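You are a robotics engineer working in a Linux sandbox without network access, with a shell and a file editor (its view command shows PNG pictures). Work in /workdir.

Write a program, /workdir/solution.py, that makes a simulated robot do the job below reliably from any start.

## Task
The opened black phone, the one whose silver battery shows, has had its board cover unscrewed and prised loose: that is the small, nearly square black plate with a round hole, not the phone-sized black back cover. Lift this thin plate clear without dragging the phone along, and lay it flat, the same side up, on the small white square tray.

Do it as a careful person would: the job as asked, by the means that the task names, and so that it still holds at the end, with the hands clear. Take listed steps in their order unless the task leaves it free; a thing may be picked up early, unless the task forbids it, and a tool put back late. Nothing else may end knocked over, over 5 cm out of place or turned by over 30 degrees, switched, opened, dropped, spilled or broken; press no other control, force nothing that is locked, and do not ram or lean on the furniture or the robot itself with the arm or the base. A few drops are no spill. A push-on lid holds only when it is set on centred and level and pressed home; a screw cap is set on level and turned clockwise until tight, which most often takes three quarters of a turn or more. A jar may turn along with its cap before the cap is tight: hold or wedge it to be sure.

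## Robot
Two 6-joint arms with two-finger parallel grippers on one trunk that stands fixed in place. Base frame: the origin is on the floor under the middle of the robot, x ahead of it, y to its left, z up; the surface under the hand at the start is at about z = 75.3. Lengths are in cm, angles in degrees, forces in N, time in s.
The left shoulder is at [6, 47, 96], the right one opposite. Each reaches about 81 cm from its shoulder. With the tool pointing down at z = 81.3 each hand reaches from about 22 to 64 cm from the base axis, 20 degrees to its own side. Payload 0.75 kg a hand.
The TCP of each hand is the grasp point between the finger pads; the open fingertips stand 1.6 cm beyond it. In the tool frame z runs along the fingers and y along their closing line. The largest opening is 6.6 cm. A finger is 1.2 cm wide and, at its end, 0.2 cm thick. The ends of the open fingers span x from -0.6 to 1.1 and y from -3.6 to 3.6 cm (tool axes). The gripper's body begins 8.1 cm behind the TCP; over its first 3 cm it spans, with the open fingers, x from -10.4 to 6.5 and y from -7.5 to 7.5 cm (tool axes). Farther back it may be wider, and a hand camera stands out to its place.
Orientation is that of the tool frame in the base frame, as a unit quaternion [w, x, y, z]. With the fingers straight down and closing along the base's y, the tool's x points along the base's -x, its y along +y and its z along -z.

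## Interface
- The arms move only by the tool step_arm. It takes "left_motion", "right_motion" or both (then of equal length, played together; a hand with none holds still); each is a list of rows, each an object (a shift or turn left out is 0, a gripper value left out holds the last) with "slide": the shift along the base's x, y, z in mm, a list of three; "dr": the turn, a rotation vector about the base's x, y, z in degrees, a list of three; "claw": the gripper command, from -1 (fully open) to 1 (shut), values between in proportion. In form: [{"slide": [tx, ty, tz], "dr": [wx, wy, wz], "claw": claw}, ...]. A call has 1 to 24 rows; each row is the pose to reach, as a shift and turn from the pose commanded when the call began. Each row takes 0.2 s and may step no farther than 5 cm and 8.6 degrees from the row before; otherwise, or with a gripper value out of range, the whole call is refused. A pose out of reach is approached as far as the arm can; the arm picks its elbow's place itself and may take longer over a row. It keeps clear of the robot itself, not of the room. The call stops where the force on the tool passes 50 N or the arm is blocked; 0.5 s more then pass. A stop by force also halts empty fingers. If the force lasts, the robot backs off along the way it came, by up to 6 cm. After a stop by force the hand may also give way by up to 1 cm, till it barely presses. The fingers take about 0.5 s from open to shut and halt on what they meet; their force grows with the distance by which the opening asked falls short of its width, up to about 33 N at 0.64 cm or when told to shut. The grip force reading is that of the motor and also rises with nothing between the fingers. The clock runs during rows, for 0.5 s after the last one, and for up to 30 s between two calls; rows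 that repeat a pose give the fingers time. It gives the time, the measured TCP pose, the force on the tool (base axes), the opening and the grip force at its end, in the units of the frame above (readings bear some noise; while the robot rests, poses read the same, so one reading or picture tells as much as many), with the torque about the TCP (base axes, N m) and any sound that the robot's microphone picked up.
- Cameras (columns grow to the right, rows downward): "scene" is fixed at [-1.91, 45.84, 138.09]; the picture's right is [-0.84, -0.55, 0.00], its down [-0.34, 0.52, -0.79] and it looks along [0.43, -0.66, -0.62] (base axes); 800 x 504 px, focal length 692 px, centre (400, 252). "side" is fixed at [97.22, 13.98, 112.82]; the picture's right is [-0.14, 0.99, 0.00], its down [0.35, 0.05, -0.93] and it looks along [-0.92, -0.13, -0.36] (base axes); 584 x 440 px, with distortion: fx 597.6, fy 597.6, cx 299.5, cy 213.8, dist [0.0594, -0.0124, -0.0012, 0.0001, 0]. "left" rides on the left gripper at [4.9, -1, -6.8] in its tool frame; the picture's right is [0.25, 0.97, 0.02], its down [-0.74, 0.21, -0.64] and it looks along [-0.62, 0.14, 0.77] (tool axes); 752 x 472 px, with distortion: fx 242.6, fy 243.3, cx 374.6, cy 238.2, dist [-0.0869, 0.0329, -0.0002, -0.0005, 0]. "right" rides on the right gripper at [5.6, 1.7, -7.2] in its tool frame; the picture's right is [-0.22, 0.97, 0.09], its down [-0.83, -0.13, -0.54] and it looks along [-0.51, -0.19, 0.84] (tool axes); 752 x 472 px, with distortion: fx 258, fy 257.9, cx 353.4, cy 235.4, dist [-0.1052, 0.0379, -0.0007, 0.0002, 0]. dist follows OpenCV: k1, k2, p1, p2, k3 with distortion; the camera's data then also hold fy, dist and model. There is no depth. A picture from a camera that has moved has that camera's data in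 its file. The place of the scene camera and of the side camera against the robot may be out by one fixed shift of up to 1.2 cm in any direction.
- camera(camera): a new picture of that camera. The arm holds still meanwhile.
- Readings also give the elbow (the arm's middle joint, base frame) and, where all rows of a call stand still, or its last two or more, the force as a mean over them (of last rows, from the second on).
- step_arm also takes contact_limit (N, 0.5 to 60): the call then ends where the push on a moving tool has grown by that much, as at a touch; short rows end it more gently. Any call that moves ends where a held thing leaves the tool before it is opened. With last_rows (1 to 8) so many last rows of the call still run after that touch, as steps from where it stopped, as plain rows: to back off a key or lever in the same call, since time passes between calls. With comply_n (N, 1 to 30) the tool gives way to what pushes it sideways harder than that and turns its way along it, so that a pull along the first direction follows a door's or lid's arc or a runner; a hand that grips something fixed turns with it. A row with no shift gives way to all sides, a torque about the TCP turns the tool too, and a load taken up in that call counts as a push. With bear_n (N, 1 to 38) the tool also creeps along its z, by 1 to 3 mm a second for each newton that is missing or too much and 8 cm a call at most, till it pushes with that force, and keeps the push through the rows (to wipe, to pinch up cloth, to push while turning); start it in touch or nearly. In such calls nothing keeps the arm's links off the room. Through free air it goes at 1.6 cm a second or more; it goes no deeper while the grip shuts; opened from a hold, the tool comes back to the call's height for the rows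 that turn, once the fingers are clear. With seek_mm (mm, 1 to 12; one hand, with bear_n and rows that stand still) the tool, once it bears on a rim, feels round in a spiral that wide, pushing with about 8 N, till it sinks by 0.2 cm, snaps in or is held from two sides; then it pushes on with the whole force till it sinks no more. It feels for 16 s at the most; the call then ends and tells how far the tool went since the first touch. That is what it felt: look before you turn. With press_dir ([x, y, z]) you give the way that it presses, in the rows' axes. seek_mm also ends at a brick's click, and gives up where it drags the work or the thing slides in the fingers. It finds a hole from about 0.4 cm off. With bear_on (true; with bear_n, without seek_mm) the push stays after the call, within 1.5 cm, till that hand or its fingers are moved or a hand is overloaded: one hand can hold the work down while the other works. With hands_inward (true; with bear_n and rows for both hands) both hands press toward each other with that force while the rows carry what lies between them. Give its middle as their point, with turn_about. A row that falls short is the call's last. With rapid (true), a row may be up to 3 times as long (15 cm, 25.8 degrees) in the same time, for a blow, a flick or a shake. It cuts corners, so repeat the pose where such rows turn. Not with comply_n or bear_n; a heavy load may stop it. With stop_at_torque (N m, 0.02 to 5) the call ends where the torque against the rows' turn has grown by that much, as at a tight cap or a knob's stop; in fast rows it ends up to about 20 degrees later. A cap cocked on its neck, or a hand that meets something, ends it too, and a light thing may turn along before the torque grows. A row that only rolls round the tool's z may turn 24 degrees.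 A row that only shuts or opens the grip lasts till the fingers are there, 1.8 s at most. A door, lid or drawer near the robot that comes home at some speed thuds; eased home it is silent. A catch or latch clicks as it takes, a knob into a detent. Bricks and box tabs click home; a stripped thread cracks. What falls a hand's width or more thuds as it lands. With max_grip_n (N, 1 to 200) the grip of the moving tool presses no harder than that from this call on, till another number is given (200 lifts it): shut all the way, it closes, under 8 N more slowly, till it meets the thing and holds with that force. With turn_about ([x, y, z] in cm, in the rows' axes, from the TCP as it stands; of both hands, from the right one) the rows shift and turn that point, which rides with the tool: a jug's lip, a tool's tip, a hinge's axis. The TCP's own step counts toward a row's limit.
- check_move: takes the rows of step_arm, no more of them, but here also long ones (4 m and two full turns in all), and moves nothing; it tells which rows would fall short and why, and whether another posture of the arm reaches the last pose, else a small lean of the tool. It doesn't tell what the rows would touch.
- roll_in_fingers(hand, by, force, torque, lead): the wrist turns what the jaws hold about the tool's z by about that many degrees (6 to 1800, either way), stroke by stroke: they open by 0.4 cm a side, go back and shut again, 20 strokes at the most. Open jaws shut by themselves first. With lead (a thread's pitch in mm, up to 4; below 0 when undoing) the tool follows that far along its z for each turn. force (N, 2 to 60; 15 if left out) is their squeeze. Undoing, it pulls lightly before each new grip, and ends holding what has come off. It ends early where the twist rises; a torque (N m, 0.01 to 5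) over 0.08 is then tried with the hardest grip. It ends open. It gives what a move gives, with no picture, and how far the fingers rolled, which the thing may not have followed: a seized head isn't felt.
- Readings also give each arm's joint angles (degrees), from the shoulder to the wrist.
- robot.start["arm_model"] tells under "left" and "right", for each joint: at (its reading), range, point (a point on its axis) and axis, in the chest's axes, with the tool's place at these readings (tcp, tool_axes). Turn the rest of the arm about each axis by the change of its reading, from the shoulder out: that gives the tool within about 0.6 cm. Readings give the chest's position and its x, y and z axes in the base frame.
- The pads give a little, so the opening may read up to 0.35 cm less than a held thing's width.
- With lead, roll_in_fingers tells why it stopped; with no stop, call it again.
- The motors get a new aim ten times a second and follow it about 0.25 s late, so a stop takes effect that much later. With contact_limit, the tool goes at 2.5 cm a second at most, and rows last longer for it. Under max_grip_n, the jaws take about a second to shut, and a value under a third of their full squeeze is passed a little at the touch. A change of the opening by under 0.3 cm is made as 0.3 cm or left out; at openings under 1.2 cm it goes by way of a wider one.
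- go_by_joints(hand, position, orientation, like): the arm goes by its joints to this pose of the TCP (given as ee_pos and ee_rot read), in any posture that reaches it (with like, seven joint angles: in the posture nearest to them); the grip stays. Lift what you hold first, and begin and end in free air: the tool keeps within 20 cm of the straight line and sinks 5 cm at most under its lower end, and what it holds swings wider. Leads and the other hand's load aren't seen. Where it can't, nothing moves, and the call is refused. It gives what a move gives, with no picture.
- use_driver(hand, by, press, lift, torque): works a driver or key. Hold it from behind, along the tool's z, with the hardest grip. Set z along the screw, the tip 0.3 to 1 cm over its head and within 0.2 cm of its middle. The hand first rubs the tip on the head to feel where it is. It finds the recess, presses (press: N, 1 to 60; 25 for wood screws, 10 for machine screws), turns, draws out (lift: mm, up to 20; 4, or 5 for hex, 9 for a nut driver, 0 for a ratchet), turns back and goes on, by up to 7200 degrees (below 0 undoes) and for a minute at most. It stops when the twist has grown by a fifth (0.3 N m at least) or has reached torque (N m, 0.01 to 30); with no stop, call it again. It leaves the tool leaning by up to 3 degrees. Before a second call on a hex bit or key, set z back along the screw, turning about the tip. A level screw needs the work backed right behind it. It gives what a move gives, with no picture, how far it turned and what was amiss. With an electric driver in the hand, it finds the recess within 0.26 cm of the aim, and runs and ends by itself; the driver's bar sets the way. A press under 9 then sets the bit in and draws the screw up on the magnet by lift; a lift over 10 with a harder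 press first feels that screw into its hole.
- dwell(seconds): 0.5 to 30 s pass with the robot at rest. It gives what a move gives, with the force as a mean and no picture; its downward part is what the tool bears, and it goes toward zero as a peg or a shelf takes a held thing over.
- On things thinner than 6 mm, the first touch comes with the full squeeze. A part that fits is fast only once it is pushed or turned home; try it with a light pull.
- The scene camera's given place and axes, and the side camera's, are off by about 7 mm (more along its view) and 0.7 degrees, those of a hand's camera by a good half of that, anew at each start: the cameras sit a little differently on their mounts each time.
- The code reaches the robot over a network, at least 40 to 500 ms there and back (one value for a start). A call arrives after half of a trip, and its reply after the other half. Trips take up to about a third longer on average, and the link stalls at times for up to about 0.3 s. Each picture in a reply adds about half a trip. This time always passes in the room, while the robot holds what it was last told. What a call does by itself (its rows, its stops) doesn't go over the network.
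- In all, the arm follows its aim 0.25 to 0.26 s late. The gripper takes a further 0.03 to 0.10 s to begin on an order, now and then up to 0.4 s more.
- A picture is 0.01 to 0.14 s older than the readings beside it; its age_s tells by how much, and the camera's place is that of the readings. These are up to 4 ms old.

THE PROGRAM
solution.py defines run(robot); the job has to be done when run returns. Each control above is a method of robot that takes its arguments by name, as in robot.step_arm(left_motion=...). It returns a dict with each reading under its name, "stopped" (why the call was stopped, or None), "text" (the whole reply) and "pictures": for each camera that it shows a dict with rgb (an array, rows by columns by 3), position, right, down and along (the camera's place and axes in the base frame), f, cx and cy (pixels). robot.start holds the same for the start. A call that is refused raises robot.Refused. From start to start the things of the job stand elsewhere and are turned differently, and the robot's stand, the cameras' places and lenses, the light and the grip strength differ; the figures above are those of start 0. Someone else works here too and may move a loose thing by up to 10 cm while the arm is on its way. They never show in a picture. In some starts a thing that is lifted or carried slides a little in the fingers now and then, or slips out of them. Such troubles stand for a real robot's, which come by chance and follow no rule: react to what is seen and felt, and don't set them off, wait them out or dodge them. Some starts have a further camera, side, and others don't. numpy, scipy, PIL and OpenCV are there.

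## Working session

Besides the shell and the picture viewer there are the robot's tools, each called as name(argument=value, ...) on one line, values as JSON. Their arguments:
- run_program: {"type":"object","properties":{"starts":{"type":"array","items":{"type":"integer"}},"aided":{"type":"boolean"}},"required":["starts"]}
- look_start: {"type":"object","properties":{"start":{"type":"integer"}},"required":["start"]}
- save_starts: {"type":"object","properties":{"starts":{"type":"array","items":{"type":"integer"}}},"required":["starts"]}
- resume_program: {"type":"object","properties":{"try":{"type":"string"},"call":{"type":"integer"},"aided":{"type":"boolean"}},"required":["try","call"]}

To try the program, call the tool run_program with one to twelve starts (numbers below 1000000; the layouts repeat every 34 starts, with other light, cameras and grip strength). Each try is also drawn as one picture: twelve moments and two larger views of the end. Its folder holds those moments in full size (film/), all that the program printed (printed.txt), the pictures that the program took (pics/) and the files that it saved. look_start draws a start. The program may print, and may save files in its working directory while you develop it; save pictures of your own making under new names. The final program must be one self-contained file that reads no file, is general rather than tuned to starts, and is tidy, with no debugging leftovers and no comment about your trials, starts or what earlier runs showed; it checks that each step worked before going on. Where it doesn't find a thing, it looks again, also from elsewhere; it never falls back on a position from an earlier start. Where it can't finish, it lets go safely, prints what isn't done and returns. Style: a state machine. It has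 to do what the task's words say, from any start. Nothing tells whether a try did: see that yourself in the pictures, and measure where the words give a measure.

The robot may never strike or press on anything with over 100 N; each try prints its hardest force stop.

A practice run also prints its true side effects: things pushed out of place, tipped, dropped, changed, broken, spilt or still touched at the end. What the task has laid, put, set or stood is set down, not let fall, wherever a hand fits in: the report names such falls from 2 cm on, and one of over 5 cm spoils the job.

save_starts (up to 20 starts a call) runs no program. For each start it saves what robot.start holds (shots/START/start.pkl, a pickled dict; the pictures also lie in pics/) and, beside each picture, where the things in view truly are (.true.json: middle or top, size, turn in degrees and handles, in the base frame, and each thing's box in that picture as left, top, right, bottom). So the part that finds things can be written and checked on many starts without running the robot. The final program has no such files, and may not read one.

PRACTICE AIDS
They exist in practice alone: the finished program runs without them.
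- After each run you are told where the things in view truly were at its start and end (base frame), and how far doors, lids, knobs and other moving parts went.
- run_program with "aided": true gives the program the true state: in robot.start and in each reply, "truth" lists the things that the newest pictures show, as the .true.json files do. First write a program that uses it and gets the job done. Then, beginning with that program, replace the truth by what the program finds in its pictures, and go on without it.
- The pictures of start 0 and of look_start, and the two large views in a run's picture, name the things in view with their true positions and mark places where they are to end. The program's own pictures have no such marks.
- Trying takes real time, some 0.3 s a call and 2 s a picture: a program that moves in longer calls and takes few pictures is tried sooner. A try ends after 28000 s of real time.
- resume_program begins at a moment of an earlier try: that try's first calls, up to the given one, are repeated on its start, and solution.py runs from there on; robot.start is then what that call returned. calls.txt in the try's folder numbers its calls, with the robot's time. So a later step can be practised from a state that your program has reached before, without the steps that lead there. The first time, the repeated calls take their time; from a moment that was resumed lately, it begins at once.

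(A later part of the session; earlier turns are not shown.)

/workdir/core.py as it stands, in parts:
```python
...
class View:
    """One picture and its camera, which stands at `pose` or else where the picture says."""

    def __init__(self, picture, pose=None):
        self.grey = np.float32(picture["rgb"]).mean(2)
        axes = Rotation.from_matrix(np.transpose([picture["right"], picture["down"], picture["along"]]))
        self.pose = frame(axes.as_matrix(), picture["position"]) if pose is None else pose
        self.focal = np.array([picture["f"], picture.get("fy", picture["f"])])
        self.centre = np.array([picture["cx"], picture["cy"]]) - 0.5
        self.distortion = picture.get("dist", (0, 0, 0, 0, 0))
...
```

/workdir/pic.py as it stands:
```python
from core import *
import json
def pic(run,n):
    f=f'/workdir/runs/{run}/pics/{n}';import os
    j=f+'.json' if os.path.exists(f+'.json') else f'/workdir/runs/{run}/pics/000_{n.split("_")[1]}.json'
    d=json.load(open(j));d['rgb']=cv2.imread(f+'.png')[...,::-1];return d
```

run_program(starts=[3000,3001,3002,3003,3004,3005,3006,3007,3008,3009,3010,3011])

```text
start 3000: the program ran to its end; ended at 148 s after 99 calls; force stops 0; side effects: none; picture: runs/024_start3000/film.png
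truly, at the start (base frame, cm): board cover middle [36.5, 11.9, 74.8], turned 95.0 degrees; battery tray middle [30.6, -10.7, 74.2], turned -68.0 degrees; phone battery middle [42.0, 11.8, 74.6], turned 95.0 degrees; open phone middle [40.8, 11.7, 74.4], turned 95.0 degrees; speaker cover middle [47.3, 12.3, 74.7], turned 95.0 degrees; screw dish middle [56.0, 14.6, 74.8], turned 44.0 degrees; phone middle [62.6, -23.6, 78.2], turned 139.0 degrees; phone middle [63.5, -23.9, 78.1], turned 136.0 degrees; wrist strap middle [63.6, -7.2, 75.0], its own corners [[71.0, -7.9, 74.9], [70.8, -5.9, 74.8], [70.8, -5.9, 74.7], [71.0, -7.9, 74.7]], 54% lying open; phone middle [64.2, -24.6, 78.2], turned 111.0 degrees; wrist strap middle [64.5, -4.9, 74.8], its own corners [[71.0, -7.2, 74.4], [71.4, -5.0, 74.4], [71.4, -5.0, 74.3], [71.0, -7.2, 74.3]], 61% lying open; phone frame middle [65.1, -25.0, 78.2], turned 106.0 degrees; key tag middle [65.6, -7.7, 74.3], turned to -0.3 degrees (shut -85.0, open 85.0); phone middle [67.4, -25.3, 77.6], turned 136.0 degrees; phone middle [67.7, -26.1, 78.2], turned 131.0 degrees; phone screen middle [68.2, -26.3, 78.1], turned 134.0 degrees
truly, at the end (base frame, cm): board cover middle [30.5, -10.8, 74.4], turned 92.0 degrees; battery tray middle [30.6, -10.6, 74.2], turned -68.0 degrees; open phone middle [40.6, 11.6, 74.4], turned 95.0 degrees; phone battery middle [41.8, 11.7, 74.6], turned 95.0 degrees; speaker cover middle [47.1, 12.2, 74.7], turned 95.0 degrees; phone middle [62.6, -23.6, 78.2], turned 139.0 degrees; phone middle [63.5, -23.9, 78.1], turned 136.0 degrees; wrist strap middle [63.6, -7.2, 75.0], its own corners [[71.0, -7.9, 74.9], [70.8, -5.9, 74.8], [70.8, -5.9, 74.7], [71.0, -7.9, 74.7]], 54% lying open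; phone middle [64.2, -24.6, 78.2], turned 111.0 degrees; phone frame middle [65.1, -25.0, 78.2], turned 106.0 degrees; wrist strap middle [64.5, -4.9, 74.8], its own corners [[71.0, -7.2, 74.4], [71.4, -5.0, 74.4], [71.4, -5.0, 74.3], [71.0, -7.2, 74.3]], 61% lying open; key tag middle [65.6, -7.7, 74.3], turned to -0.3 degrees (shut -85.0, open 85.0); phone middle [66.3, -25.3, 77.8], turned 135.0 degrees; phone middle [67.4, -25.3, 77.6], turned 136.0 degrees; phone middle [67.7, -26.1, 78.2], turned 131.0 degrees; phone screen middle [68.2, -26.3, 78.1], turned 134.0 degrees
truly, parts that move: key tag turns from -85 (shut) to 85 (open) degrees: -0.3 at the start, -0.3 to -0.3 on the way, -0.3 at the end; swivel cap turns from 0 (shut) to 360 (open) degrees: 0 at the start, 0 to 0 on the way, 0 at the end
Done: the board cover lies flat on the tray.

start 3001: the program ran to its end; ended at 117 s after 92 calls; force stops 0; side effects: none; picture: runs/024_start3001/film.png
truly, at the start (base frame, cm): board cover middle [30.0, 14.2, 76.2], turned 93.0 degrees; battery tray middle [28.5, 1.0, 75.5], turned 4.0 degrees; phone battery middle [35.5, 14.0, 76.0], turned 93.0 degrees; open phone middle [34.3, 13.9, 75.7], turned 93.0 degrees; speaker cover middle [40.8, 14.3, 76.0], turned 93.0 degrees; phone middle [53.4, -18.7, 79.4], turned 128.0 degrees; phone middle [54.1, -19.5, 79.5], turned 128.0 degrees; screw dish middle [47.9, 15.4, 76.1], turned 91.0 degrees; phone middle [54.9, -19.9, 79.5], turned 128.0 degrees; wrist strap middle [56.6, -5.6, 76.3], its own corners [[63.9, -6.4, 76.2], [63.8, -4.4, 76.2], [63.8, -4.4, 76.0], [63.9, -6.4, 76.1]], 54% lying open; phone middle [55.6, -20.6, 79.5], turned 127.0 degrees; wrist strap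 middle [57.6, -3.3, 76.2], its own corners [[64.0, -5.7, 75.8], [64.4, -3.6, 75.7], [64.4, -3.6, 75.6], [64.0, -5.7, 75.6]], 61% lying open; phone frame middle [56.5, -21.1, 79.4], turned 128.0 degrees; key tag middle [58.6, -6.1, 75.6], turned to -0.3 degrees (shut -85.0, open 85.0); phone middle [57.6, -21.5, 79.1], turned 128.0 degrees; phone middle [58.8, -21.5, 79.0], turned 127.0 degrees
truly, at the end (base frame, cm): board cover middle [28.6, 1.0, 75.8], turned -176.0 degrees; battery tray middle [28.5, 1.0, 75.5], turned 4.0 degrees; open phone middle [34.2, 14.0, 75.7], turned 93.0 degrees; phone battery middle [35.4, 14.0, 76.0], turned 93.0 degrees; speaker cover middle [40.7, 14.4, 76.0], turned 93.0 degrees; screw dish middle [47.9, 15.4, 76.1], turned 91.0 degrees; wrist strap middle [56.6, -5.6, 76.3], its own corners [[63.9, -6.4, 76.2], [63.8, -4.4, 76.2], [63.8, -4.4, 76.0], [63.9, -6.4, 76.1]], 54% lying open; phone middle [53.4, -18.7, 79.4], turned 128.0 degrees; wrist strap middle [57.6, -3.3, 76.2], its own corners [[64.0, -5.7, 75.8], [64.4, -3.6, 75.7], [64.4, -3.6, 75.6], [64.0, -5.7, 75.6]], 61% lying open; key tag middle [58.6, -6.1, 75.6], turned to -0.3 degrees (shut -85.0, open 85.0); back cover middle [59.1, 6.5, 75.9], turned -138.0 degrees; tool pot middle [53.1, -49.3, 80.1], turned 51.0 degrees; key ring middle [65.0, -5.2, 75.7], turned 89.0 degrees; phone middle [59.9, -23.3, 79.4], turned 128.0 degrees; phone middle [61.7, -22.7, 79.5], turned 128.0 degrees; phone middle [61.7, -24.4, 79.5], turned 127.0 degrees
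truly, parts that move: key tag turns from -85 (shut) to 85 (open) degrees: -0.3 at the start, -0.3 to -0.3 on the way, -0.3 at the end; swivel cap turns from 0 (shut) to 360 (open) degrees: 0 at the start, 0 to 0 on the way, 0 at the end
Done: the board cover lies flat on the tray.

start 3002: the program ran to its end; ended at 162 s after 120 calls; force stops 0; side effects: none; picture: runs/024_start3002/film.png
truly, at the start (base frame, cm): board cover middle [29.1, 12.6, 74.8], turned 89.0 degrees; battery tray middle [30.1, -10.2, 74.1], turned -14.0 degrees; phone middle [47.8, -26.5, 78.0], turned 149.0 degrees; phone middle [48.7, -27.0, 78.1], turned 148.0 degrees; phone middle [49.7, -27.0, 78.0], turned 144.0 degrees; phone middle [50.6, -27.5, 78.1], turned 141.0 degrees; phone frame middle [51.6, -27.6, 78.2], turned 146.0 degrees; phone battery middle [34.6, 12.0, 74.5], turned 89.0 degrees; speaker cover middle [39.9, 11.9, 74.6], turned 89.0 degrees; wrist strap middle [54.4, -9.0, 74.9], its own corners [[61.6, -10.3, 74.8], [61.6, -8.3, 74.8], [61.6, -8.3, 74.6], [61.6, -10.3, 74.6]], 54% lying open; phone middle [52.8, -27.4, 77.7], turned 146.0 degrees; open phone middle [33.4, 12.0, 74.3], turned 89.0 degrees; phone middle [53.9, -27.1, 77.5], turned 146.0 degrees; phone middle [54.5, -27.8, 78.1], turned 145.0 degrees; wrist strap middle [55.5, -6.8, 74.7], its own corners [[61.7, -9.6, 74.3], [62.3, -7.5, 74.3], [62.3, -7.5, 74.2], [61.7, -9.6, 74.2]], 61% lying open; phone screen middle [55.0, -27.8, 78.0], turned 144.0 degrees
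truly, at the end (base frame, cm): board cover middle [29.8, -10.6, 74.3], turned 105.0 degrees; battery tray middle [29.8, -10.5, 74.1], turned -15.0 degrees; bottle cap middle [46.6, 57.1, 87.6], turned 99.0 degrees; phone battery middle [34.5, 12.0, 74.5], turned 89.0 degrees; open phone middle [33.3, 12.0, 74.3], turned 89.0 degrees; speaker cover middle [39.8, 12.0, 74.6], turned 89.0 degrees; wrist strap middle [54.4, -9.0, 74.9], its own corners [[61.6, -10.3, 74.8], [61.6, -8.3, 74.8], [61.6, -8.3, 74.6], [61.6, -10.3, 74.6]], 54% lying open; wrist strap middle [55.5, -6.8, 74.7], its own corners [[61.7, -9.6, 74.3], [62.3, -7.5, 74.3], [62.3, -7.5, 74.2], [61.7, -9.6, 74.2]], 61% lying open; phone middle [47.8, -26.5, 78.0], turned 149.0 degrees; phone middle [48.7, -27.0, 78.1], turned 148.0 degrees; key tag middle [56.3, -9.7, 74.2], turned to -0.3 degrees (shut -85.0, open 85.0); phone middle [49.7, -27.0, 78.0], turned 144.0 degrees; phone middle [50.6, -27.5, 78.1], turned 141.0 degrees; phone frame middle [51.6, -27.6, 78.2], turned 146.0 degrees; distilled water bottle middle [46.6, 57.1, 80.9], turned 99.0 degrees; back cover middle [57.7, 2.9, 74.5], turned -142.0 degrees
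truly, parts that move: swivel cap turns from 0 (shut) to 360 (open) degrees: 0 at the start, 0 to 0 on the way, 0 at the end; swivel cap turns from 0 (shut) to 360 (open) degrees: 0 at the start, 0 to 0 on the way, 0 at the end; swivel cap turns from 0 (shut) to 360 (open) degrees: -0 at the start, -0 to -0 on the way, -0 at the end; batteries drawer slides from 0 (shut) to 90 (open) mm: 0 at the start, 0 to 0 on the way, 0 at the end; key tag turns from -85 (shut) to 85 (open) degrees: -0.3 at the start, -0.3 to -0.3 on the way, -0.3 at the end
Done: the board cover lies flat on the tray.

start 3003: the program ran to its end; ended at 139 s after 107 calls; force stops 0; side effects: none; picture: runs/024_start3003/film.png
truly, at the start (base frame, cm): board cover middle [31.2, 2.8, 76.2], turned 88.0 degrees; battery tray middle [37.1, -29.0, 75.6], turned -98.0 degrees; phone battery middle [36.7, 2.1, 76.0], turned 88.0 degrees; open phone middle [35.5, 2.1, 75.7], turned 88.0 degrees; speaker cover middle [42.0, 1.9, 76.1], turned 88.0 degrees; phone middle [51.0, -31.6, 79.5], turned 122.0 degrees; phone middle [51.5, -32.5, 79.6], turned 122.0 degrees; screw dish middle [48.9, 9.0, 76.2], turned 72.0 degrees; phone middle [52.4, -33.1, 79.5], turned 122.0 degrees; phone middle [52.9, -33.9, 79.6], turned 122.0 degrees; phone frame middle [53.7, -34.5, 79.4], turned 122.0 degrees; phone middle [54.8, -35.1, 79.2], turned 122.0 degrees; phone middle [56.1, -36.3, 79.6], turned 122.0 degrees; phone middle [56.0, -35.4, 79.0], turned 122.0 degrees; phone middle [56.8, -37.3, 79.5], turned 122.0 degrees; glitter phone middle [60.8, -41.7, 83.9], turned 134.0 degrees
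truly, at the end (base frame, cm): board cover middle [37.2, -28.9, 75.8], turned 82.0 degrees; battery tray middle [37.0, -29.0, 75.6], turned -98.0 degrees; phone middle [51.0, -31.6, 79.5], turned 122.0 degrees; phone middle [51.5, -32.5, 79.6], turned 122.0 degrees; phone middle [52.4, -33.1, 79.5], turned 122.0 degrees; phone middle [52.9, -33.9, 79.6], turned 122.0 degrees; phone frame middle [53.7, -34.5, 79.4], turned 122.0 degrees; phone middle [54.8, -35.1, 79.2], turned 122.0 degrees; phone middle [56.0, -35.4, 79.0], turned 122.0 degrees; phone middle [56.1, -36.3, 79.6], turned 122.0 degrees; wrist strap middle [55.9, -19.4, 76.3], its own corners [[63.1, -20.9, 76.2], [63.2, -18.9, 76.2], [63.2, -18.9, 76.1], [63.1, -20.9, 76.1]], 54% lying open; phone middle [56.8, -37.3, 79.5], turned 122.0 degrees; key tag middle [57.8, -20.1, 75.7], turned to -0.3 degrees (shut -85.0, open 85.0); wrist strap middle [57.0, -17.2, 76.2], its own corners [[63.2, -20.2, 75.8], [63.8, -18.1, 75.8], [63.8, -18.1, 75.6], [63.2, -20.2, 75.6]], 61% lying open; phone middle [58.7, -37.1, 79.5], turned 122.0 degrees; phone middle [58.5, -38.8, 79.6], turned 122.0 degrees
truly, parts that move: key tag turns from -85 (shut) to 85 (open) degrees: -0.3 at the start, -0.3 to -0.3 on the way, -0.3 at the end; swivel cap turns from 0 (shut) to 360 (open) degrees: 0 at the start, 0 to 0 on the way, 0 at the end; boards drawer slides from 0 (shut) to 90 (open) mm: 0 at the start, 0 to 0 on the way, 0 at the end; bath lid turns from 0 (shut) to 100 (open) degrees: -0 at the start, -0 to -0 on the way, -0 at the end; speakers drawer slides from 0 (shut) to 90 (open) mm: -0 at the start, -0 to -0 on the way, -0 at the end; batteries drawer slides from 0 (shut) to 90 (open) mm: 0 at the start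, 0 to 0 on the way, 0 at the end; swabs drawer slides from 0 (shut) to 90 (open) mm: -0 at the start, -0 to -0 on the way, -0 at the end; cameras drawer slides from 0 (shut) to 90 (open) mm: 0 at the start, 0 to 0 on the way, 0 at the end
Done: the board cover lies flat on the tray.

start 3004: the program ran to its end; ended at 375 s after 389 calls; force stops 0; side effects: none; picture: runs/024_start3004/film.png
truly, at the start (base frame, cm): board cover middle [31.9, 12.8, 75.0], turned 89.0 degrees; battery tray middle [29.9, -10.7, 74.4], turned 123.0 degrees; phone battery middle [37.4, 12.2, 74.8], turned 89.0 degrees; open phone middle [36.2, 12.2, 74.6], turned 89.0 degrees; speaker cover middle [42.7, 12.1, 74.9], turned 89.0 degrees; screw dish middle [46.9, 21.2, 75.0], turned 65.0 degrees; phone middle [55.1, -20.7, 78.3], turned 122.0 degrees; phone middle [55.4, -21.8, 78.4], turned 122.0 degrees; phone middle [56.1, -22.5, 78.3], turned 122.0 degrees; phone middle [56.4, -23.5, 78.4], turned 122.0 degrees; phone frame middle [57.1, -24.3, 78.3], turned 122.0 degrees; wrist strap middle [57.1, -8.9, 75.2], its own corners [[64.3, -10.2, 75.0], [64.4, -8.2, 75.0], [64.4, -8.2, 74.9], [64.3, -10.2, 74.9]], 54% lying open; phone middle [58.1, -25.1, 78.0], turned 122.0 degrees; wrist strap middle [58.2, -6.7, 75.0], its own corners [[64.4, -9.5, 74.6], [65.0, -7.4, 74.6], [65.0, -7.4, 74.4], [64.4, -9.5, 74.4]], 61% lying open; phone middle [59.0, -26.5, 78.4], turned 122.0 degrees; phone middle [59.1, -25.6, 77.8], turned 122.0 degrees
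truly, at the end (base frame, cm): board cover middle [30.0, -10.7, 74.6], turned 123.0 degrees; battery tray middle [29.8, -10.8, 74.4], turned 124.0 degrees; phone battery middle [36.8, 12.5, 74.8], turned 88.0 degrees; open phone middle [35.6, 12.5, 74.6], turned 88.0 degrees; speaker cover middle [42.1, 12.3, 74.9], turned 88.0 degrees; wrist strap middle [57.1, -8.9, 75.2], its own corners [[64.3, -10.2, 75.0], [64.4, -8.2, 75.0], [64.4, -8.2, 74.9], [64.3, -10.2, 74.9]], 54% lying open; phone middle [55.4, -21.8, 78.4], turned 122.0 degrees; wrist strap middle [58.2, -6.7, 75.0], its own corners [[64.4, -9.5, 74.6], [65.0, -7.4, 74.6], [65.0, -7.4, 74.4], [64.4, -9.5, 74.4]], 61% lying open; phone middle [56.1, -22.5, 78.3], turned 122.0 degrees; phone middle [56.4, -23.5, 78.4], turned 122.0 degrees; distilled water bottle middle [46.4, 54.7, 81.2], turned 61.0 degrees; phone frame middle [57.1, -24.3, 78.3], turned 122.0 degrees; back cover middle [60.5, 3.0, 74.7], turned -142.0 degrees; phone middle [59.1, -25.6, 77.8], turned 122.0 degrees; phone middle [59.0, -26.5, 78.4], turned 122.0 degrees; phone middle [59.5, -27.7, 78.3], turned 122.0 degrees
truly, parts that move: key tag turns from -85 (shut) to 85 (open) degrees: -0.3 at the start, -0.3 to -0.3 on the way, -0.3 at the end; batteries drawer slides from 0 (shut) to 90 (open) mm: 0 at the start, 0 to 0 on the way, 0 at the end; swabs drawer slides from 0 (shut) to 90 (open) mm: 0 at the start, 0 to 0 on the way, 0 at the end; chain link turns from -85 (shut) to 85 (open) degrees: -0 at the start, -0 to -0 on the way, -0 at the end; chain link turns from -85 (shut) to 85 (open) degrees: 0.1 at the start, 0.1 to 0.1 on the way, 0.1 at the end; chain link turns from -85 (shut) to 85 (open) degrees: 0 at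 the start, 0 to 0 on the way, 0 at the end; chain link turns from -85 (shut) to 85 (open) degrees: 0.1 at the start, 0 to 0.1 on the way, 0 at the end; chain link turns from -85 (shut) to 85 (open) degrees: 0 at the start, 0 to 0 on the way, 0 at the end
The step 'lift' was cut short: stopped in row 4 (left hand): the held thing left the tool; the commanded pose is now the measured one
The step 'carry' was cut short: stopped in row 12 (left hand): the held thing left the tool; the commanded pose is now the measured one
The step 'lift' was cut short: the plate isn't in the fingers
The step 'carry' was cut short: stopped in row 1 (right hand): the held thing left the tool; the commanded pose is now the measured one
The step 'lift' was cut short: the plate isn't in the fingers
The step 'carry' was cut short: stopped in row 8 (right hand): the held thing left the tool; the commanded pose is now the measured one
Done: the board cover lies flat on the tray.

start 3005: the program ran to its end; ended at 1336 s after 766 calls; force stops 0; side effects: board cover tipped; board cover doesn't lie flat; picture: runs/024_start3005/film.png
truly, at the start (base frame, cm): board cover middle [32.2, 6.5, 75.5], turned 91.0 degrees; battery tray middle [40.2, -19.4, 74.9], turned 142.0 degrees; speaker cover middle [43.0, 6.2, 75.4], turned 91.0 degrees; phone battery middle [37.7, 6.1, 75.3], turned 91.0 degrees; open phone middle [36.5, 6.1, 75.1], turned 91.0 degrees; screw dish middle [50.5, 7.4, 75.5], turned 64.0 degrees; phone middle [53.7, -30.3, 78.7], turned 135.0 degrees; phone middle [54.4, -31.1, 78.8], turned 135.0 degrees; phone middle [55.3, -31.4, 78.8], turned 132.0 degrees; phone middle [56.0, -32.1, 78.8], turned 121.0 degrees; phone frame middle [56.9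, -32.5, 78.8], turned 120.0 degrees; phone middle [58.0, -32.8, 78.4], turned 131.0 degrees; phone middle [59.5, -33.7, 78.9], turned 129.0 degrees; phone middle [59.2, -32.8, 78.3], turned 132.0 degrees; phone middle [60.4, -34.5, 78.7], turned 131.0 degrees; back cover middle [61.0, -2.3, 75.2], turned -140.0 degrees
truly, at the end (base frame, cm): board cover middle [33.0, 11.7, 75.2], turned -105.0 degrees; battery tray middle [40.2, -19.4, 74.9], turned 142.0 degrees; tool pot middle [56.5, -58.2, 78.8], turned 41.0 degrees; phone middle [53.7, -30.3, 78.7], turned 135.0 degrees; phone middle [54.4, -31.1, 78.8], turned 135.0 degrees; phone middle [55.3, -31.4, 78.8], turned 132.0 degrees; phone middle [56.0, -32.1, 78.8], turned 121.0 degrees; bath lid middle [53.6, 72.6, 85.2], turned to -0.0 degrees (shut 0.0, open 100.0); phone frame middle [56.9, -32.5, 78.8], turned 120.0 degrees; start key middle [56.5, 63.1, 78.7], slid to -0.0 (shut 0.0, open 0.2); phone middle [58.0, -32.8, 78.4], turned 131.0 degrees; phone middle [59.5, -33.7, 78.9], turned 129.0 degrees; glitter phone middle [65.0, -37.8, 83.1], turned 147.0 degrees; phone middle [60.4, -34.5, 78.7], turned 131.0 degrees; phone middle [62.2, -35.5, 78.8], turned 145.0 degrees; phone middle [62.1, -33.9, 78.8], turned 145.0 degrees
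truly, parts that move: key tag turns from -85 (shut) to 85 (open) degrees: -0.3 at the start, -0.3 to -0.3 on the way, -0.3 at the end; boards drawer slides from 0 (shut) to 90 (open) mm: 0 at the start, 0 to 0 on the way, 0 at the end; bath lid turns from 0 (shut) to 100 (open) degrees: -0 at the start, -0 to -0 on the way, -0 at the end; start key slides from 0 (shut) to 2 (open) mm: -0 at the start, -0 to -0 on the way, -0 at the end; screen cleaner spray trigger turns from 0 (shut) to 20 (open) degrees: -0 at the start, -0 to -0 on the way, -0 at the end; speakers drawer slides from 0 (shut) to 90 (open) mm: 0 at the start, 0 to 0 on the way, 0 at the end; swivel cap turns from 0 (shut) to 360 (open) degrees: -0 at the start, -0 to -0 on the way, -0 at the end; swivel cap turns from 0 (shut) to 360 (open) degrees: 0 at the start, 0 to 0 on the way, 0 at the end
The step 'lift' was cut short: stopped in row 2 (right hand): the held thing left the tool; the commanded pose is now the measured one
The step 'pinch' was cut short: the plate isn't between the fingers
Not done: the board cover isn't known to lie flat on the tray; the arms don't reach from the board cover to the tray.

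start 3006: the program ran to its end; ended at 182 s after 170 calls; force stops 0; side effects: none; picture: runs/024_start3006/film.png
truly, at the start (base frame, cm): board cover middle [43.5, 3.4, 76.7], turned 85.0 degrees; battery tray middle [41.3, -8.2, 76.0], turned -136.0 degrees; open phone middle [47.7, 2.5, 76.2], turned 85.0 degrees; phone battery middle [48.9, 2.4, 76.4], turned 85.0 degrees; speaker cover middle [54.2, 2.0, 76.5], turned 85.0 degrees; screw dish middle [65.4, 3.6, 76.6], turned 66.0 degrees; phone middle [62.2, -34.1, 79.9], turned 122.0 degrees; phone middle [62.8, -34.9, 80.0], turned 121.0 degrees; phone middle [63.6, -35.5, 79.9], turned 118.0 degrees; phone middle [64.2, -36.3, 80.0], turned 115.0 degrees; phone frame middle [65.0, -36.8, 79.9], turned 120.0 degrees; wrist strap middle [66.9, -20.1, 76.8], its own corners [[74.0, -22.0, 76.7], [74.2, -20.0, 76.7], [74.2, -20.0, 76.5], [74.0, -22.0, 76.5]], 54% lying open; phone middle [66.1, -37.3, 79.6], turned 120.0 degrees; bottle cap middle [60.6, 45.7, 89.5], turned 126.0 degrees; wrist strap middle [68.2, -18.0, 76.6], its own corners [[74.2, -21.3, 76.2], [74.9, -19.3, 76.2], [74.9, -19.3, 76.1], [74.2, -21.3, 76.1]], 61% lying open; orange screwdriver middle [70.8, 21.0, 76.5], turned 164.0 degrees
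truly, at the end (base frame, cm): board cover middle [41.5, -8.1, 76.2], turned 65.0 degrees; battery tray middle [41.3, -8.2, 76.0], turned -136.0 degrees; open phone middle [47.6, 2.4, 76.2], turned 85.0 degrees; phone battery middle [48.8, 2.3, 76.4], turned 85.0 degrees; speaker cover middle [54.0, 1.9, 76.5], turned 85.0 degrees; screw dish middle [65.4, 3.6, 76.6], turned 66.0 degrees; wrist strap middle [66.9, -20.1, 76.8], its own corners [[74.0, -22.0, 76.7], [74.2, -20.0, 76.7], [74.2, -20.0, 76.5], [74.0, -22.0, 76.5]], 54% lying open; wrist strap middle [68.2, -18.0, 76.6], its own corners [[74.2, -21.3, 76.2], [74.9, -19.3, 76.2], [74.9, -19.3, 76.1], [74.2, -21.3, 76.1]], 61% lying open; back cover middle [71.2, -8.5, 76.4], turned -146.0 degrees; bottle cap middle [60.6, 45.7, 89.5], turned 126.0 degrees; swabs drawer middle [41.4, 73.3, 88.1], slid to -0.0 (shut 0.0, open 9.0); key tag middle [68.8, -20.9, 76.1], turned to -0.3 degrees (shut -85.0, open 85.0); cameras drawer middle [41.4, 73.3, 82.9], slid to 0.0 (shut 0.0, open 9.0); distilled water bottle middle [60.6, 45.7, 82.8], turned 126.0 degrees; batteries drawer middle [52.9, 72.2, 88.1], slid to 0.0 (shut 0.0, open 9.0); key ring middle [75.2, -21.0, 76.2], turned 81.0 degrees
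truly, parts that move: swabs drawer slides from 0 (shut) to 90 (open) mm: -0 at the start, -0 to -0 on the way, -0 at the end; cameras drawer slides from 0 (shut) to 90 (open) mm: 0 at the start, 0 to 0 on the way, 0 at the end; batteries drawer slides from 0 (shut) to 90 (open) mm: 0 at the start, 0 to 0 on the way, 0 at the end; key tag turns from -85 (shut) to 85 (open) degrees: -0.3 at the start, -0.3 to -0.3 on the way, -0.3 at the end
Done: the board cover lies flat on the tray.

start 3007: the program ran to its end; ended at 106 s after 90 calls; force stops 0; side effects: none; picture: runs/024_start3007/film.png
truly, at the start (base frame, cm): board cover middle [34.9, 3.6, 76.3], turned 89.0 degrees; battery tray middle [36.3, -17.9, 75.6], turned -69.0 degrees; open phone middle [39.2, 3.0, 75.8], turned 89.0 degrees; phone battery middle [40.4, 3.0, 76.1], turned 89.0 degrees; speaker cover middle [45.7, 2.8, 76.1], turned 89.0 degrees; screw dish middle [56.1, 9.1, 76.2], turned 130.0 degrees; phone middle [58.2, -31.0, 79.5], turned 105.0 degrees; phone middle [58.5, -31.9, 79.6], turned 105.0 degrees; phone middle [59.2, -32.7, 79.6], turned 105.0 degrees; phone middle [59.5, -33.6, 79.6], turned 104.0 degrees; phone frame middle [60.2, -34.3, 79.7], turned 105.0 degrees; wrist strap middle [59.9, -18.3, 76.4], its own corners [[67.1, -19.7, 76.3], [67.1, -17.7, 76.3], [67.1, -17.7, 76.1], [67.1, -19.7, 76.2]], 54% lying open; phone middle [62.0, -36.5, 79.7], turned 103.0 degrees; phone middle [62.1, -35.6, 79.1], turned 105.0 degrees; phone middle [62.5, -37.6, 79.5], turned 105.0 degrees; wrist strap middle [61.0, -16.1, 76.3], its own corners [[67.2, -19.0, 75.9], [67.8, -16.9, 75.8], [67.8, -16.9, 75.7], [67.2, -19.0, 75.7]], 61% lying open
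truly, at the end (base frame, cm): board cover middle [36.6, -17.9, 75.9], turned 71.0 degrees; battery tray middle [36.5, -18.0, 75.6], turned -69.0 degrees; phone battery middle [40.1, 2.8, 76.1], turned 89.0 degrees; bottle cap middle [47.4, 54.1, 89.1], turned 94.0 degrees; open phone middle [38.9, 2.8, 75.8], turned 89.0 degrees; speaker cover middle [45.4, 2.7, 76.1], turned 89.0 degrees; wrist strap middle [59.9, -18.3, 76.4], its own corners [[67.1, -19.7, 76.3], [67.1, -17.7, 76.3], [67.1, -17.7, 76.1], [67.1, -19.7, 76.2]], 54% lying open; wrist strap middle [61.0, -16.1, 76.3], its own corners [[67.2, -19.0, 75.9], [67.8, -16.9, 75.8], [67.8, -16.9, 75.7], [67.2, -19.0, 75.7]], 61% lying open; phone middle [58.2, -31.0, 79.5], turned 105.0 degrees; key tag middle [61.8, -19.0, 75.7], turned to -0.3 degrees (shut -85.0, open 85.0); phone middle [58.5, -31.9, 79.6], turned 105.0 degrees; phone middle [59.2, -32.7, 79.6], turned 105.0 degrees; phone middle [59.5, -33.6, 79.6], turned 104.0 degrees; back cover middle [63.3, -6.4, 76.0], turned -142.0 degrees; distilled water bottle middle [47.4, 54.1, 82.5], turned 94.0 degrees; phone frame middle [60.2, -34.3, 79.7], turned 105.0 degrees
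truly, parts that move: key tag turns from -85 (shut) to 85 (open) degrees: -0.3 at the start, -0.3 to -0.3 on the way, -0.3 at the end; cameras drawer slides from 0 (shut) to 90 (open) mm: 0 at the start, 0 to 0 on the way, 0 at the end; boards drawer slides from 0 (shut) to 90 (open) mm: 0 at the start, 0 to 0 on the way, 0 at the end; keys drawer slides from 0 (shut) to 90 (open) mm: 0 at the start, 0 to 0 on the way, 0 at the end; speakers drawer slides from 0 (shut) to 90 (open) mm: 0 at the start, 0 to 0 on the way, 0 at the end
Done: the board cover lies flat on the tray.

start 3008: the program ran to its end; ended at 495 s after 441 calls; force stops 0; side effects: none; picture: runs/024_start3008/film.png
truly, at the start (base frame, cm): board cover middle [58.8, -53.6, 76.7], turned 38.0 degrees; battery tray middle [32.6, -76.5, 76.0], turned -96.0 degrees; open phone middle [61.1, -57.2, 76.2], turned 38.0 degrees; phone battery middle [61.9, -58.2, 76.4], turned 38.0 degrees
truly, at the end (base frame, cm): board cover middle [32.7, -76.7, 76.2], turned 84.0 degrees; battery tray middle [32.5, -76.5, 76.0], turned -96.0 degrees; phone middle [46.9, -92.9, 79.9], turned 85.0 degrees; phone middle [46.6, -93.8, 80.0], turned 85.0 degrees; phone middle [46.7, -94.8, 79.9], turned 85.0 degrees; phone middle [46.4, -95.8, 80.0], turned 84.0 degrees; phone frame middle [46.4, -96.7, 80.1], turned 84.0 degrees; phone middle [46.6, -99.5, 80.0], turned 84.0 degrees; phone middle [47.2, -98.9, 79.4], turned 84.0 degrees; phone middle [46.3, -100.6, 79.9], turned 86.0 degrees; phone middle [47.6, -101.8, 79.9], turned 73.0 degrees; wrist strap middle [58.0, -86.7, 76.8], its own corners [[61.5, -93.2, 76.7], [63.1, -92.0, 76.7], [63.1, -92.0, 76.5], [61.5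, -93.2, 76.5]], 54% lying open; phone middle [46.3, -102.7, 80.0], turned 84.0 degrees; cardboard box middle [45.2, -104.4, 80.2], turned -1.0 degrees; glitter phone middle [45.5, -106.2, 84.3], turned 84.0 degrees; key tag middle [58.7, -88.7, 76.1], turned to -0.3 degrees (shut -85.0, open 85.0)
truly, parts that move: key tag turns from -85 (shut) to 85 (open) degrees: -0.3 at the start, -0.3 to -0.3 on the way, -0.3 at the end; chain link turns from -85 (shut) to 85 (open) degrees: 0 at the start, 0 to 0.1 on the way, 0.1 at the end
The step 'lift' was cut short: stopped in row 3 (right hand): the held thing left the tool; the commanded pose is now the measured one
The step 'carry' was cut short: stopped in row 6 (right hand): the held thing left the tool; the commanded pose is now the measured one
The step 'lift' was cut short: stopped in row 2 (right hand): the held thing left the tool; the commanded pose is now the measured one
The step 'carry' was cut short: stopped in row 3 (right hand): the held thing left the tool; the commanded pose is now the measured one
The step 'carry' was cut short: stopped in row 1 (right hand): the held thing left the tool; the commanded pose is now the measured one
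The step 'lift' was cut short: stopped in row 2 (right hand): the held thing left the tool; the commanded pose is now the measured one
The step 'carry' was cut short: stopped in row 5 (right hand): the held thing left the tool; the commanded pose is now the measured one
The step 'lift' was cut short: stopped in row 4 (right hand): the held thing left the tool; the commanded pose is now the measured one
Done: the board cover lies flat on the tray.

start 3009: the program ran to its end; ended at 346 s after 208 calls; force stops 0; side effects: none; picture: runs/024_start3009/film.png
truly, at the start (base frame, cm): board cover middle [34.0, 14.0, 76.5], turned 91.0 degrees; battery tray middle [39.5, -16.2, 75.8], turned -169.0 degrees; phone battery middle [39.6, 13.6, 76.3], turned 91.0 degrees; open phone middle [38.4, 13.5, 76.0], turned 91.0 degrees; speaker cover middle [44.9, 13.6, 76.3], turned 91.0 degrees; screw dish middle [53.4, 16.8, 76.5], turned 137.0 degrees; phone middle [52.3, -26.6, 79.7], turned 141.0 degrees; back cover middle [62.9, 5.1, 76.2], turned -140.0 degrees; phone middle [53.2, -27.1, 79.8], turned 141.0 degrees; phone middle [54.3, -27.0, 79.8], turned 141.0 degrees; phone middle [55.2, -27.4, 79.8], turned 141.0 degrees; phone frame middle [56.2, -27.5, 79.8], turned 141.0 degrees; wrist strap middle [60.9, -4.7, 76.4], its own corners [[67.2, -7.3, 76.0], [67.7, -5.2, 76.0], [67.7, -5.2, 75.9], [67.2, -7.3, 75.9]], 61% lying open; wrist strap middle [59.9, -6.9, 76.6], its own corners [[67.1, -8.0, 76.5], [67.1, -6.0, 76.5], [67.1, -6.0, 76.3], [67.1, -8.0, 76.3]], 54% lying open; phone middle [57.5, -27.3, 79.4], turned 141.0 degrees; phone middle [58.6, -26.8, 79.3], turned 141.0 degrees
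truly, at the end (base frame, cm): board cover middle [39.7, -16.1, 76.1], turned 11.0 degrees; battery tray middle [39.5, -16.3, 75.8], turned -169.0 degrees; phone middle [52.3, -26.6, 79.7], turned 141.0 degrees; phone middle [53.2, -27.1, 79.8], turned 141.0 degrees; phone middle [54.3, -27.0, 79.8], turned 141.0 degrees; phone middle [55.2, -27.4, 79.8], turned 141.0 degrees; phone frame middle [56.2, -27.5, 79.8], turned 141.0 degrees; wrist strap middle [59.9, -6.9, 76.6], its own corners [[67.1, -8.0, 76.5], [67.1, -6.0, 76.5], [67.1, -6.0, 76.3], [67.1, -8.0, 76.3]], 54% lying open; phone middle [57.5, -27.3, 79.4], turned 141.0 degrees; phone middle [58.6, -26.8, 79.3], turned 141.0 degrees; phone middle [59.2, -27.5, 79.9], turned 141.0 degrees; wrist strap middle [60.9, -4.7, 76.4], its own corners [[67.2, -7.3, 76.0], [67.7, -5.2, 76.0], [67.7, -5.2, 75.9], [67.2, -7.3, 75.9]], 61% lying open; phone screen middle [59.8, -27.5, 79.8], turned 139.0 degrees; phone middle [60.4, -28.0, 79.7], turned 141.0 degrees; phone middle [61.8, -26.7, 79.8], turned 141.0 degrees; bottle cap middle [50.1, 62.2, 89.3], turned 91.0 degrees
truly, parts that move: key tag turns from -85 (shut) to 85 (open) degrees: -0.3 at the start, -0.3 to -0.3 on the way, -0.3 at the end; batteries drawer slides from 0 (shut) to 90 (open) mm: 0 at the start, 0 to 0 on the way, 0 at the end; swabs drawer slides from 0 (shut) to 90 (open) mm: 0 at the start, 0 to 0 on the way, 0 at the end
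The step 'touch' was cut short: the plate isn't where it lay
Done: the board cover lies flat on the tray.

start 3010: the program ran to its end; ended at 444 s after 316 calls; force stops 0; side effects: none; picture: runs/024_start3010/film.png
truly, at the start (base frame, cm): board cover middle [33.8, 14.5, 75.1], turned 94.0 degrees; battery tray middle [30.0, -9.9, 74.4], turned 1.0 degrees; open phone middle [38.2, 14.3, 74.6], turned 94.0 degrees; phone battery middle [39.4, 14.3, 74.9], turned 94.0 degrees; speaker cover middle [44.7, 14.7, 74.9], turned 94.0 degrees; phone middle [59.1, -16.2, 78.3], turned 116.0 degrees; phone middle [59.6, -17.2, 78.4], turned 116.0 degrees; phone middle [60.3, -17.8, 78.4], turned 116.0 degrees; phone middle [60.7, -18.7, 78.4], turned 116.0 degrees; phone frame middle [61.4, -19.4, 78.4], turned 116.0 degrees; screw dish middle [54.5, 18.0, 75.1], turned 77.0 degrees; wrist strap middle [60.6, -5.2, 75.2], its own corners [[67.9, -5.9, 75.1], [67.8, -4.0, 75.1], [67.8, -4.0, 75.0], [67.9, -5.9, 75.0]], 54% lying open; phone middle [63.5, -21.4, 78.5], turned 115.0 degrees; phone middle [63.5, -20.5, 77.9], turned 115.0 degrees; phone screen middle [63.9, -21.8, 78.4], turned 115.0 degrees; wrist strap middle [61.5, -2.9, 75.1], its own corners [[67.9, -5.2, 74.7], [68.4, -3.1, 74.7], [68.4, -3.2, 74.5], [67.9, -5.3, 74.5]], 61% lying open
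truly, at the end (base frame, cm): board cover middle [30.1, -9.6, 74.7], turned 1.0 degrees; battery tray middle [29.9, -9.8, 74.4], turned 1.0 degrees; open phone middle [37.9, 14.3, 74.6], turned 94.0 degrees; phone battery middle [39.1, 14.3, 74.9], turned 94.0 degrees; speaker cover middle [44.4, 14.7, 74.9], turned 94.0 degrees; phone middle [59.1, -16.2, 78.3], turned 116.0 degrees; phone middle [59.6, -17.2, 78.4], turned 116.0 degrees; wrist strap middle [60.6, -5.2, 75.2], its own corners [[67.9, -5.9, 75.1], [67.8, -4.0, 75.1], [67.8, -4.0, 75.0], [67.9, -5.9, 75.0]], 54% lying open; phone middle [60.3, -17.8, 78.4], turned 116.0 degrees; wrist strap middle [61.5, -2.9, 75.1], its own corners [[67.9, -5.2, 74.7], [68.4, -3.1, 74.7], [68.4, -3.2, 74.5], [67.9, -5.3, 74.5]], 61% lying open; phone middle [60.7, -18.7, 78.4], turned 116.0 degrees; key tag middle [62.6, -5.7, 74.6], turned to -0.3 degrees (shut -85.0, open 85.0); phone frame middle [61.4, -19.4, 78.4], turned 116.0 degrees; screw dish middle [54.5, 18.0, 75.1], turned 77.0 degrees; distilled water bottle middle [49.4, 65.5, 81.3], turned 130.0 degrees; phone middle [63.5, -21.4, 78.5], turned 115.0 degrees
truly, parts that move: swivel cap turns from 0 (shut) to 360 (open) degrees: 0 at the start, 0 to 0 on the way, 0 at the end; batteries drawer slides from 0 (shut) to 90 (open) mm: 0 at the start, 0 to 0 on the way, 0 at the end; swabs drawer slides from 0 (shut) to 90 (open) mm: -0 at the start, -0 to -0 on the way, -0 at the end; boards drawer slides from 0 (shut) to 90 (open) mm: 0 at the start, 0 to 0 on the way, 0 at the end; bath lid turns from 0 (shut) to 100 (open) degrees: -0 at the start, -0 to -0 on the way, -0 at the end; cameras drawer slides from 0 (shut) to 90 (open) mm: 0 at the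 start, 0 to 0 on the way, 0 at the end; key tag turns from -85 (shut) to 85 (open) degrees: -0.3 at the start, -0.3 to -0.3 on the way, -0.3 at the end; chain link turns from -85 (shut) to 85 (open) degrees: 0 at the start, 0 to 0 on the way, 0 at the end
The step 'carry' was cut short: stopped in row 10 (right hand): the held thing left the tool; the commanded pose is now the measured one
The step 'lift' was cut short: stopped in row 2 (right hand): the held thing left the tool; the commanded pose is now the measured one
The step 'carry' was cut short: stopped in row 11 (right hand): the held thing left the tool; the commanded pose is now the measured one
Done: the board cover lies flat on the tray.

start 3011: the program ran to its end; ended at 107 s after 85 calls; force stops 0; side effects: none; picture: runs/024_start3011/film.png
truly, at the start (base frame, cm): board cover middle [34.7, 10.6, 75.6], turned 92.0 degrees; battery tray middle [29.9, -4.0, 74.9], turned 72.0 degrees; phone battery middle [40.2, 10.3, 75.4], turned 92.0 degrees; open phone middle [39.0, 10.3, 75.1], turned 92.0 degrees; speaker cover middle [45.5, 10.5, 75.5], turned 92.0 degrees; screw dish middle [54.5, 13.3, 75.6], turned 74.0 degrees; orange screwdriver middle [59.5, 29.7, 75.5], turned -165.0 degrees; distilled water bottle middle [50.4, 53.0, 81.8], turned 137.0 degrees; blue cross screwdriver middle [59.9, 37.7, 75.5], turned -142.0 degrees; wrist strap middle [60.8, -9.8, 75.7], its own corners [[68.1, -10.8, 75.6], [68.0, -8.8, 75.6], [68.0, -8.8, 75.5], [68.1, -10.8, 75.5]], 54% lying open; wrist strap middle [61.8, -7.6, 75.6], its own corners [[68.2, -10.1, 75.2], [68.7, -8.1, 75.2], [68.7, -8.1, 75.0], [68.2, -10.2, 75.0]], 61% lying open; swivel cap middle [66.5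, 23.2, 75.6], turned to 0.0 degrees (shut 0.0, open 360.0); long brush middle [65.7, 26.7, 75.5], turned 11.0 degrees; key tag middle [62.8, -10.5, 75.1], turned to -0.3 degrees (shut -85.0, open 85.0); blue star screwdriver middle [65.1, 34.8, 75.5], turned -178.0 degrees; swivel cap middle [64.6, 41.5, 75.5], turned to -0.0 degrees (shut 0.0, open 360.0)
truly, at the end (base frame, cm): board cover middle [29.8, -3.9, 75.2], turned 72.0 degrees; battery tray middle [29.9, -4.1, 74.9], turned 72.0 degrees; open phone middle [38.9, 10.3, 75.1], turned 92.0 degrees; phone battery middle [40.1, 10.3, 75.4], turned 92.0 degrees; speaker cover middle [45.4, 10.5, 75.5], turned 92.0 degrees; wrist strap middle [60.8, -9.8, 75.7], its own corners [[68.1, -10.8, 75.6], [68.0, -8.8, 75.6], [68.0, -8.8, 75.5], [68.1, -10.8, 75.5]], 54% lying open; wrist strap middle [61.8, -7.6, 75.6], its own corners [[68.2, -10.1, 75.2], [68.7, -8.1, 75.2], [68.7, -8.1, 75.0], [68.2, -10.2, 75.0]], 61% lying open; screw dish middle [54.5, 13.3, 75.6], turned 74.0 degrees; key tag middle [62.8, -10.5, 75.1], turned to -0.3 degrees (shut -85.0, open 85.0); back cover middle [63.6, 2.2, 75.3], turned -139.0 degrees; phone middle [60.5, -41.1, 78.8], turned -142.0 degrees; phone middle [61.2, -40.4, 78.9], turned -142.0 degrees; phone middle [61.6, -39.5, 78.9], turned -143.0 degrees; phone middle [62.3, -38.8, 78.9], turned -144.0 degrees; key ring middle [69.2, -9.7, 75.1], turned 88.0 degrees; phone frame middle [62.7, -38.0, 79.0], turned -144.0 degrees
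truly, parts that move: swivel cap turns from 0 (shut) to 360 (open) degrees: 0 at the start, 0 to 0 on the way, 0 at the end; key tag turns from -85 (shut) to 85 (open) degrees: -0.3 at the start, -0.3 to -0.3 on the way, -0.3 at the end; swivel cap turns from 0 (shut) to 360 (open) degrees: -0 at the start, -0 to -0 on the way, -0 at the end; swivel cap turns from 0 (shut) to 360 (open) degrees: 0 at the start, 0 to 0 on the way, 0 at the end
Done: the board cover lies flat on the tray.
```

View /workdir/runs/024_start3005/film.png

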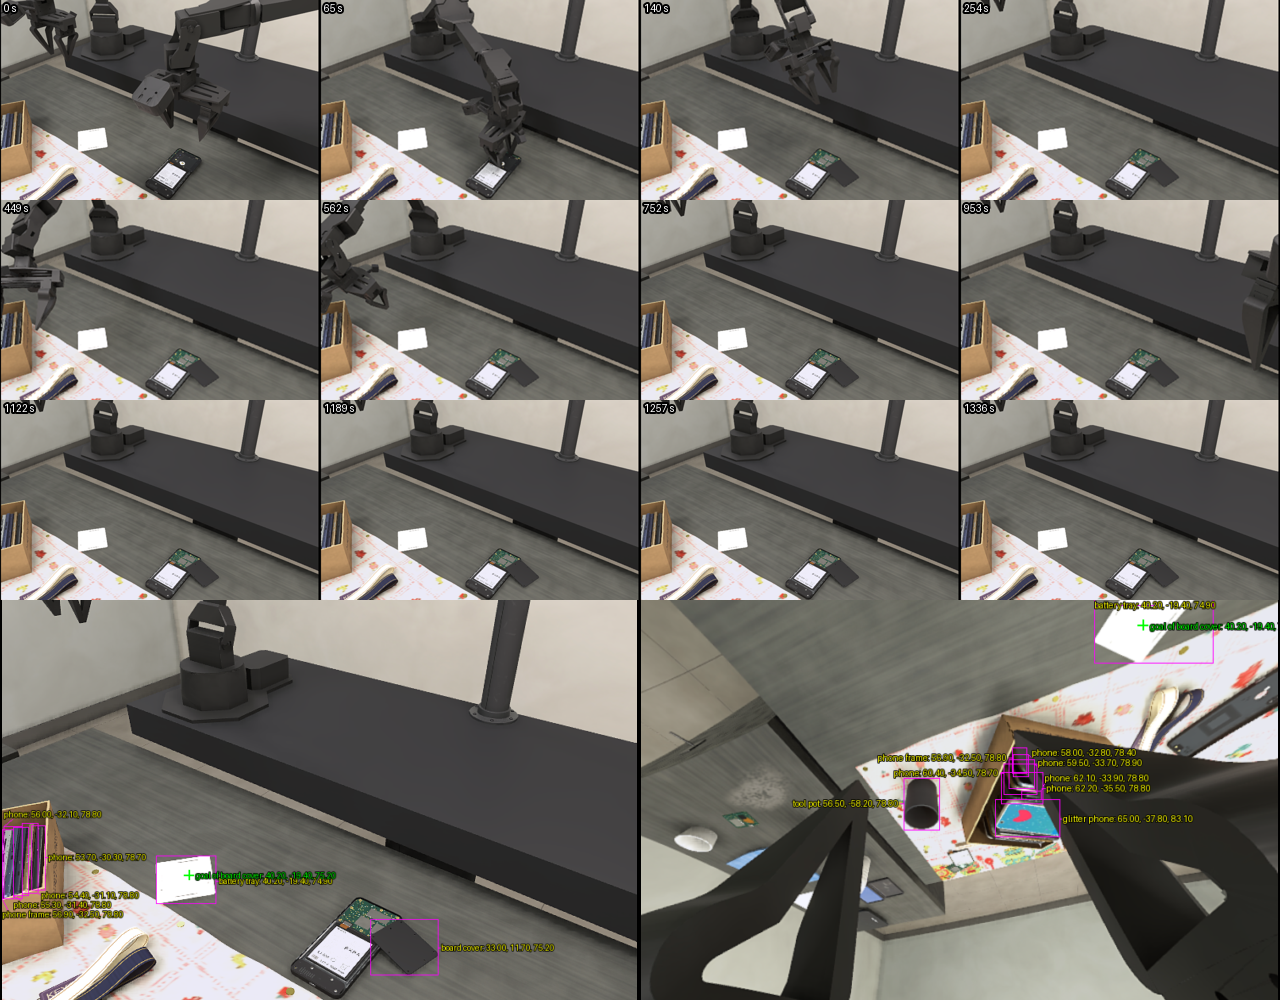

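```bash
cd /workdir && ls runs/024_start3005/pics/*.png | xargs -n1 basename | sed 's/.png//; s/_right/r/; s/_left/l/' | head -120 | tr '\n' ' '; cat runs/024_start3005/pics/$(ls runs/024_start3005/pics | grep right.json | sed -n 5p)
```

```text
000l 000r 000_scene 000_side 001_scene 015r 020r 022r 024r 026r 029r 031r 033r 035r 051r 053r 055r 058r 071r 078r 080r 082r 085r 087r 089r 092r 094r 096r 098r 101r 113r 125r 140r 143r 159r 172_scene 174_scene 175_side 183r 185r 188r 200l 203l 205l 218r 229r 241r 252r 261_scene 262_scene 263_side 270r 273r 278r 287l 293l 296l 308r 323r 326r 341r 352_scene 354_scene 355_side 361r 363r 365r 377l 379l 382l 395r 410r 424r 428r 437_scene 438_scene 439_side 445r 447r 449r 462l 464l 466l 480r 491r 494r 507r 516_scene 517_scene 518_side 524r 526r 528r 540l 542l 544l 559r 573r 587r 590r 603_scene 605_scene 606_side 612r 614r 616r 627l 630l 632l 646r 661r 664r 678r 687_scene 689_scene 690_side 696r 698r 700r 712l {"position": [33.4, 11.46, 85.48], "right": [0.9601, -0.2784, 0.0263], "down": [-0.2403, -0.7729, 0.5872], "along": [-0.1431, -0.5701, -0.809], "f": 283.2, "cx": 354.7, "cy": 241.0, "fy": 284.1, "dist": [-0.0854, 0.0498, -0.0006, -0.0005, 0], "model": "radial", "age_s": 0.032}
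```

```bash
cd /workdir && cat > t17.py <<'EOF'
from pic import *
import sys
r=sys.argv[1];h=sys.argv[2];ims=[]
for n in sys.argv[3:]:
    p=pic(r,f'{int(n):03d}_{h}');im=np.ascontiguousarray(p['rgb'][...,::-1][70:350,190:590])
    im=np.uint8(255*(im/255.)**.6);im=cv2.resize(im,None,fx=1.25,fy=1.25,interpolation=cv2.INTER_CUBIC);cv2.putText(im,n,(5,20),0,.7,(0,255,255),2);ims.append(im)
while len(ims)%3: ims.append(ims[0]*0)
cv2.imwrite('v/seq.png',np.vstack([np.hstack(ims[i:i+3]) for i in range(0,len(ims),3)]))
EOF
python t17.py 024_start3005 right 33 35 51 58 71 94 98 101 113; sed -n 20,95p runs/024_start3005/calls.txt | sed 's/ s step_arm/a/; s/ s camera/C/' | tr '\n' ';'
```

```text
20 42.0C;21 43.2a;22 43.4C;23 44.5a;24 44.7C;25 45.9a;26 46.0C;27 47.2a;28 47.3C;29 48.5a;30 49.6a;31 50.6a;32 51.7a;33 52.7a;34 53.8a;35 54.8a;36 55.9a;37 57.0a;38 58.1a;39 59.1a;40 60.2a;41 60.3C;42 61.5a;43 61.6C;44 62.8a;45 63.0C;46 65.4a;47 65.6C;48 66.8a;49 67.8a;50 68.9a;51 70.6a;52 73.1a;53 74.1a;54 75.2a;55 76.2a;56 77.3a;57 78.3a;58 78.5C;59 79.8a;60 80.8a;61 81.9a;62 82.9a;63 84.0a;64 84.1C;65 85.5a;66 85.7C;67 86.9a;68 87.0C;69 88.2a;70 88.4C;71 89.8a;72 89.9C;73 91.1a;74 91.3C;75 92.5a;76 92.6C;77 93.8a;78 93.9C;79 95.1a;80 95.3C;81 96.5a;82 96.6C;83 99.2a;84 99.3C;85 102.4a;86 103.5a;87 104.5a;88 105.6a;89 106.7a;90 107.7a;91 108.8a;92 110.0a;93 111.1a;94 111.2C;95 113.9a;
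```

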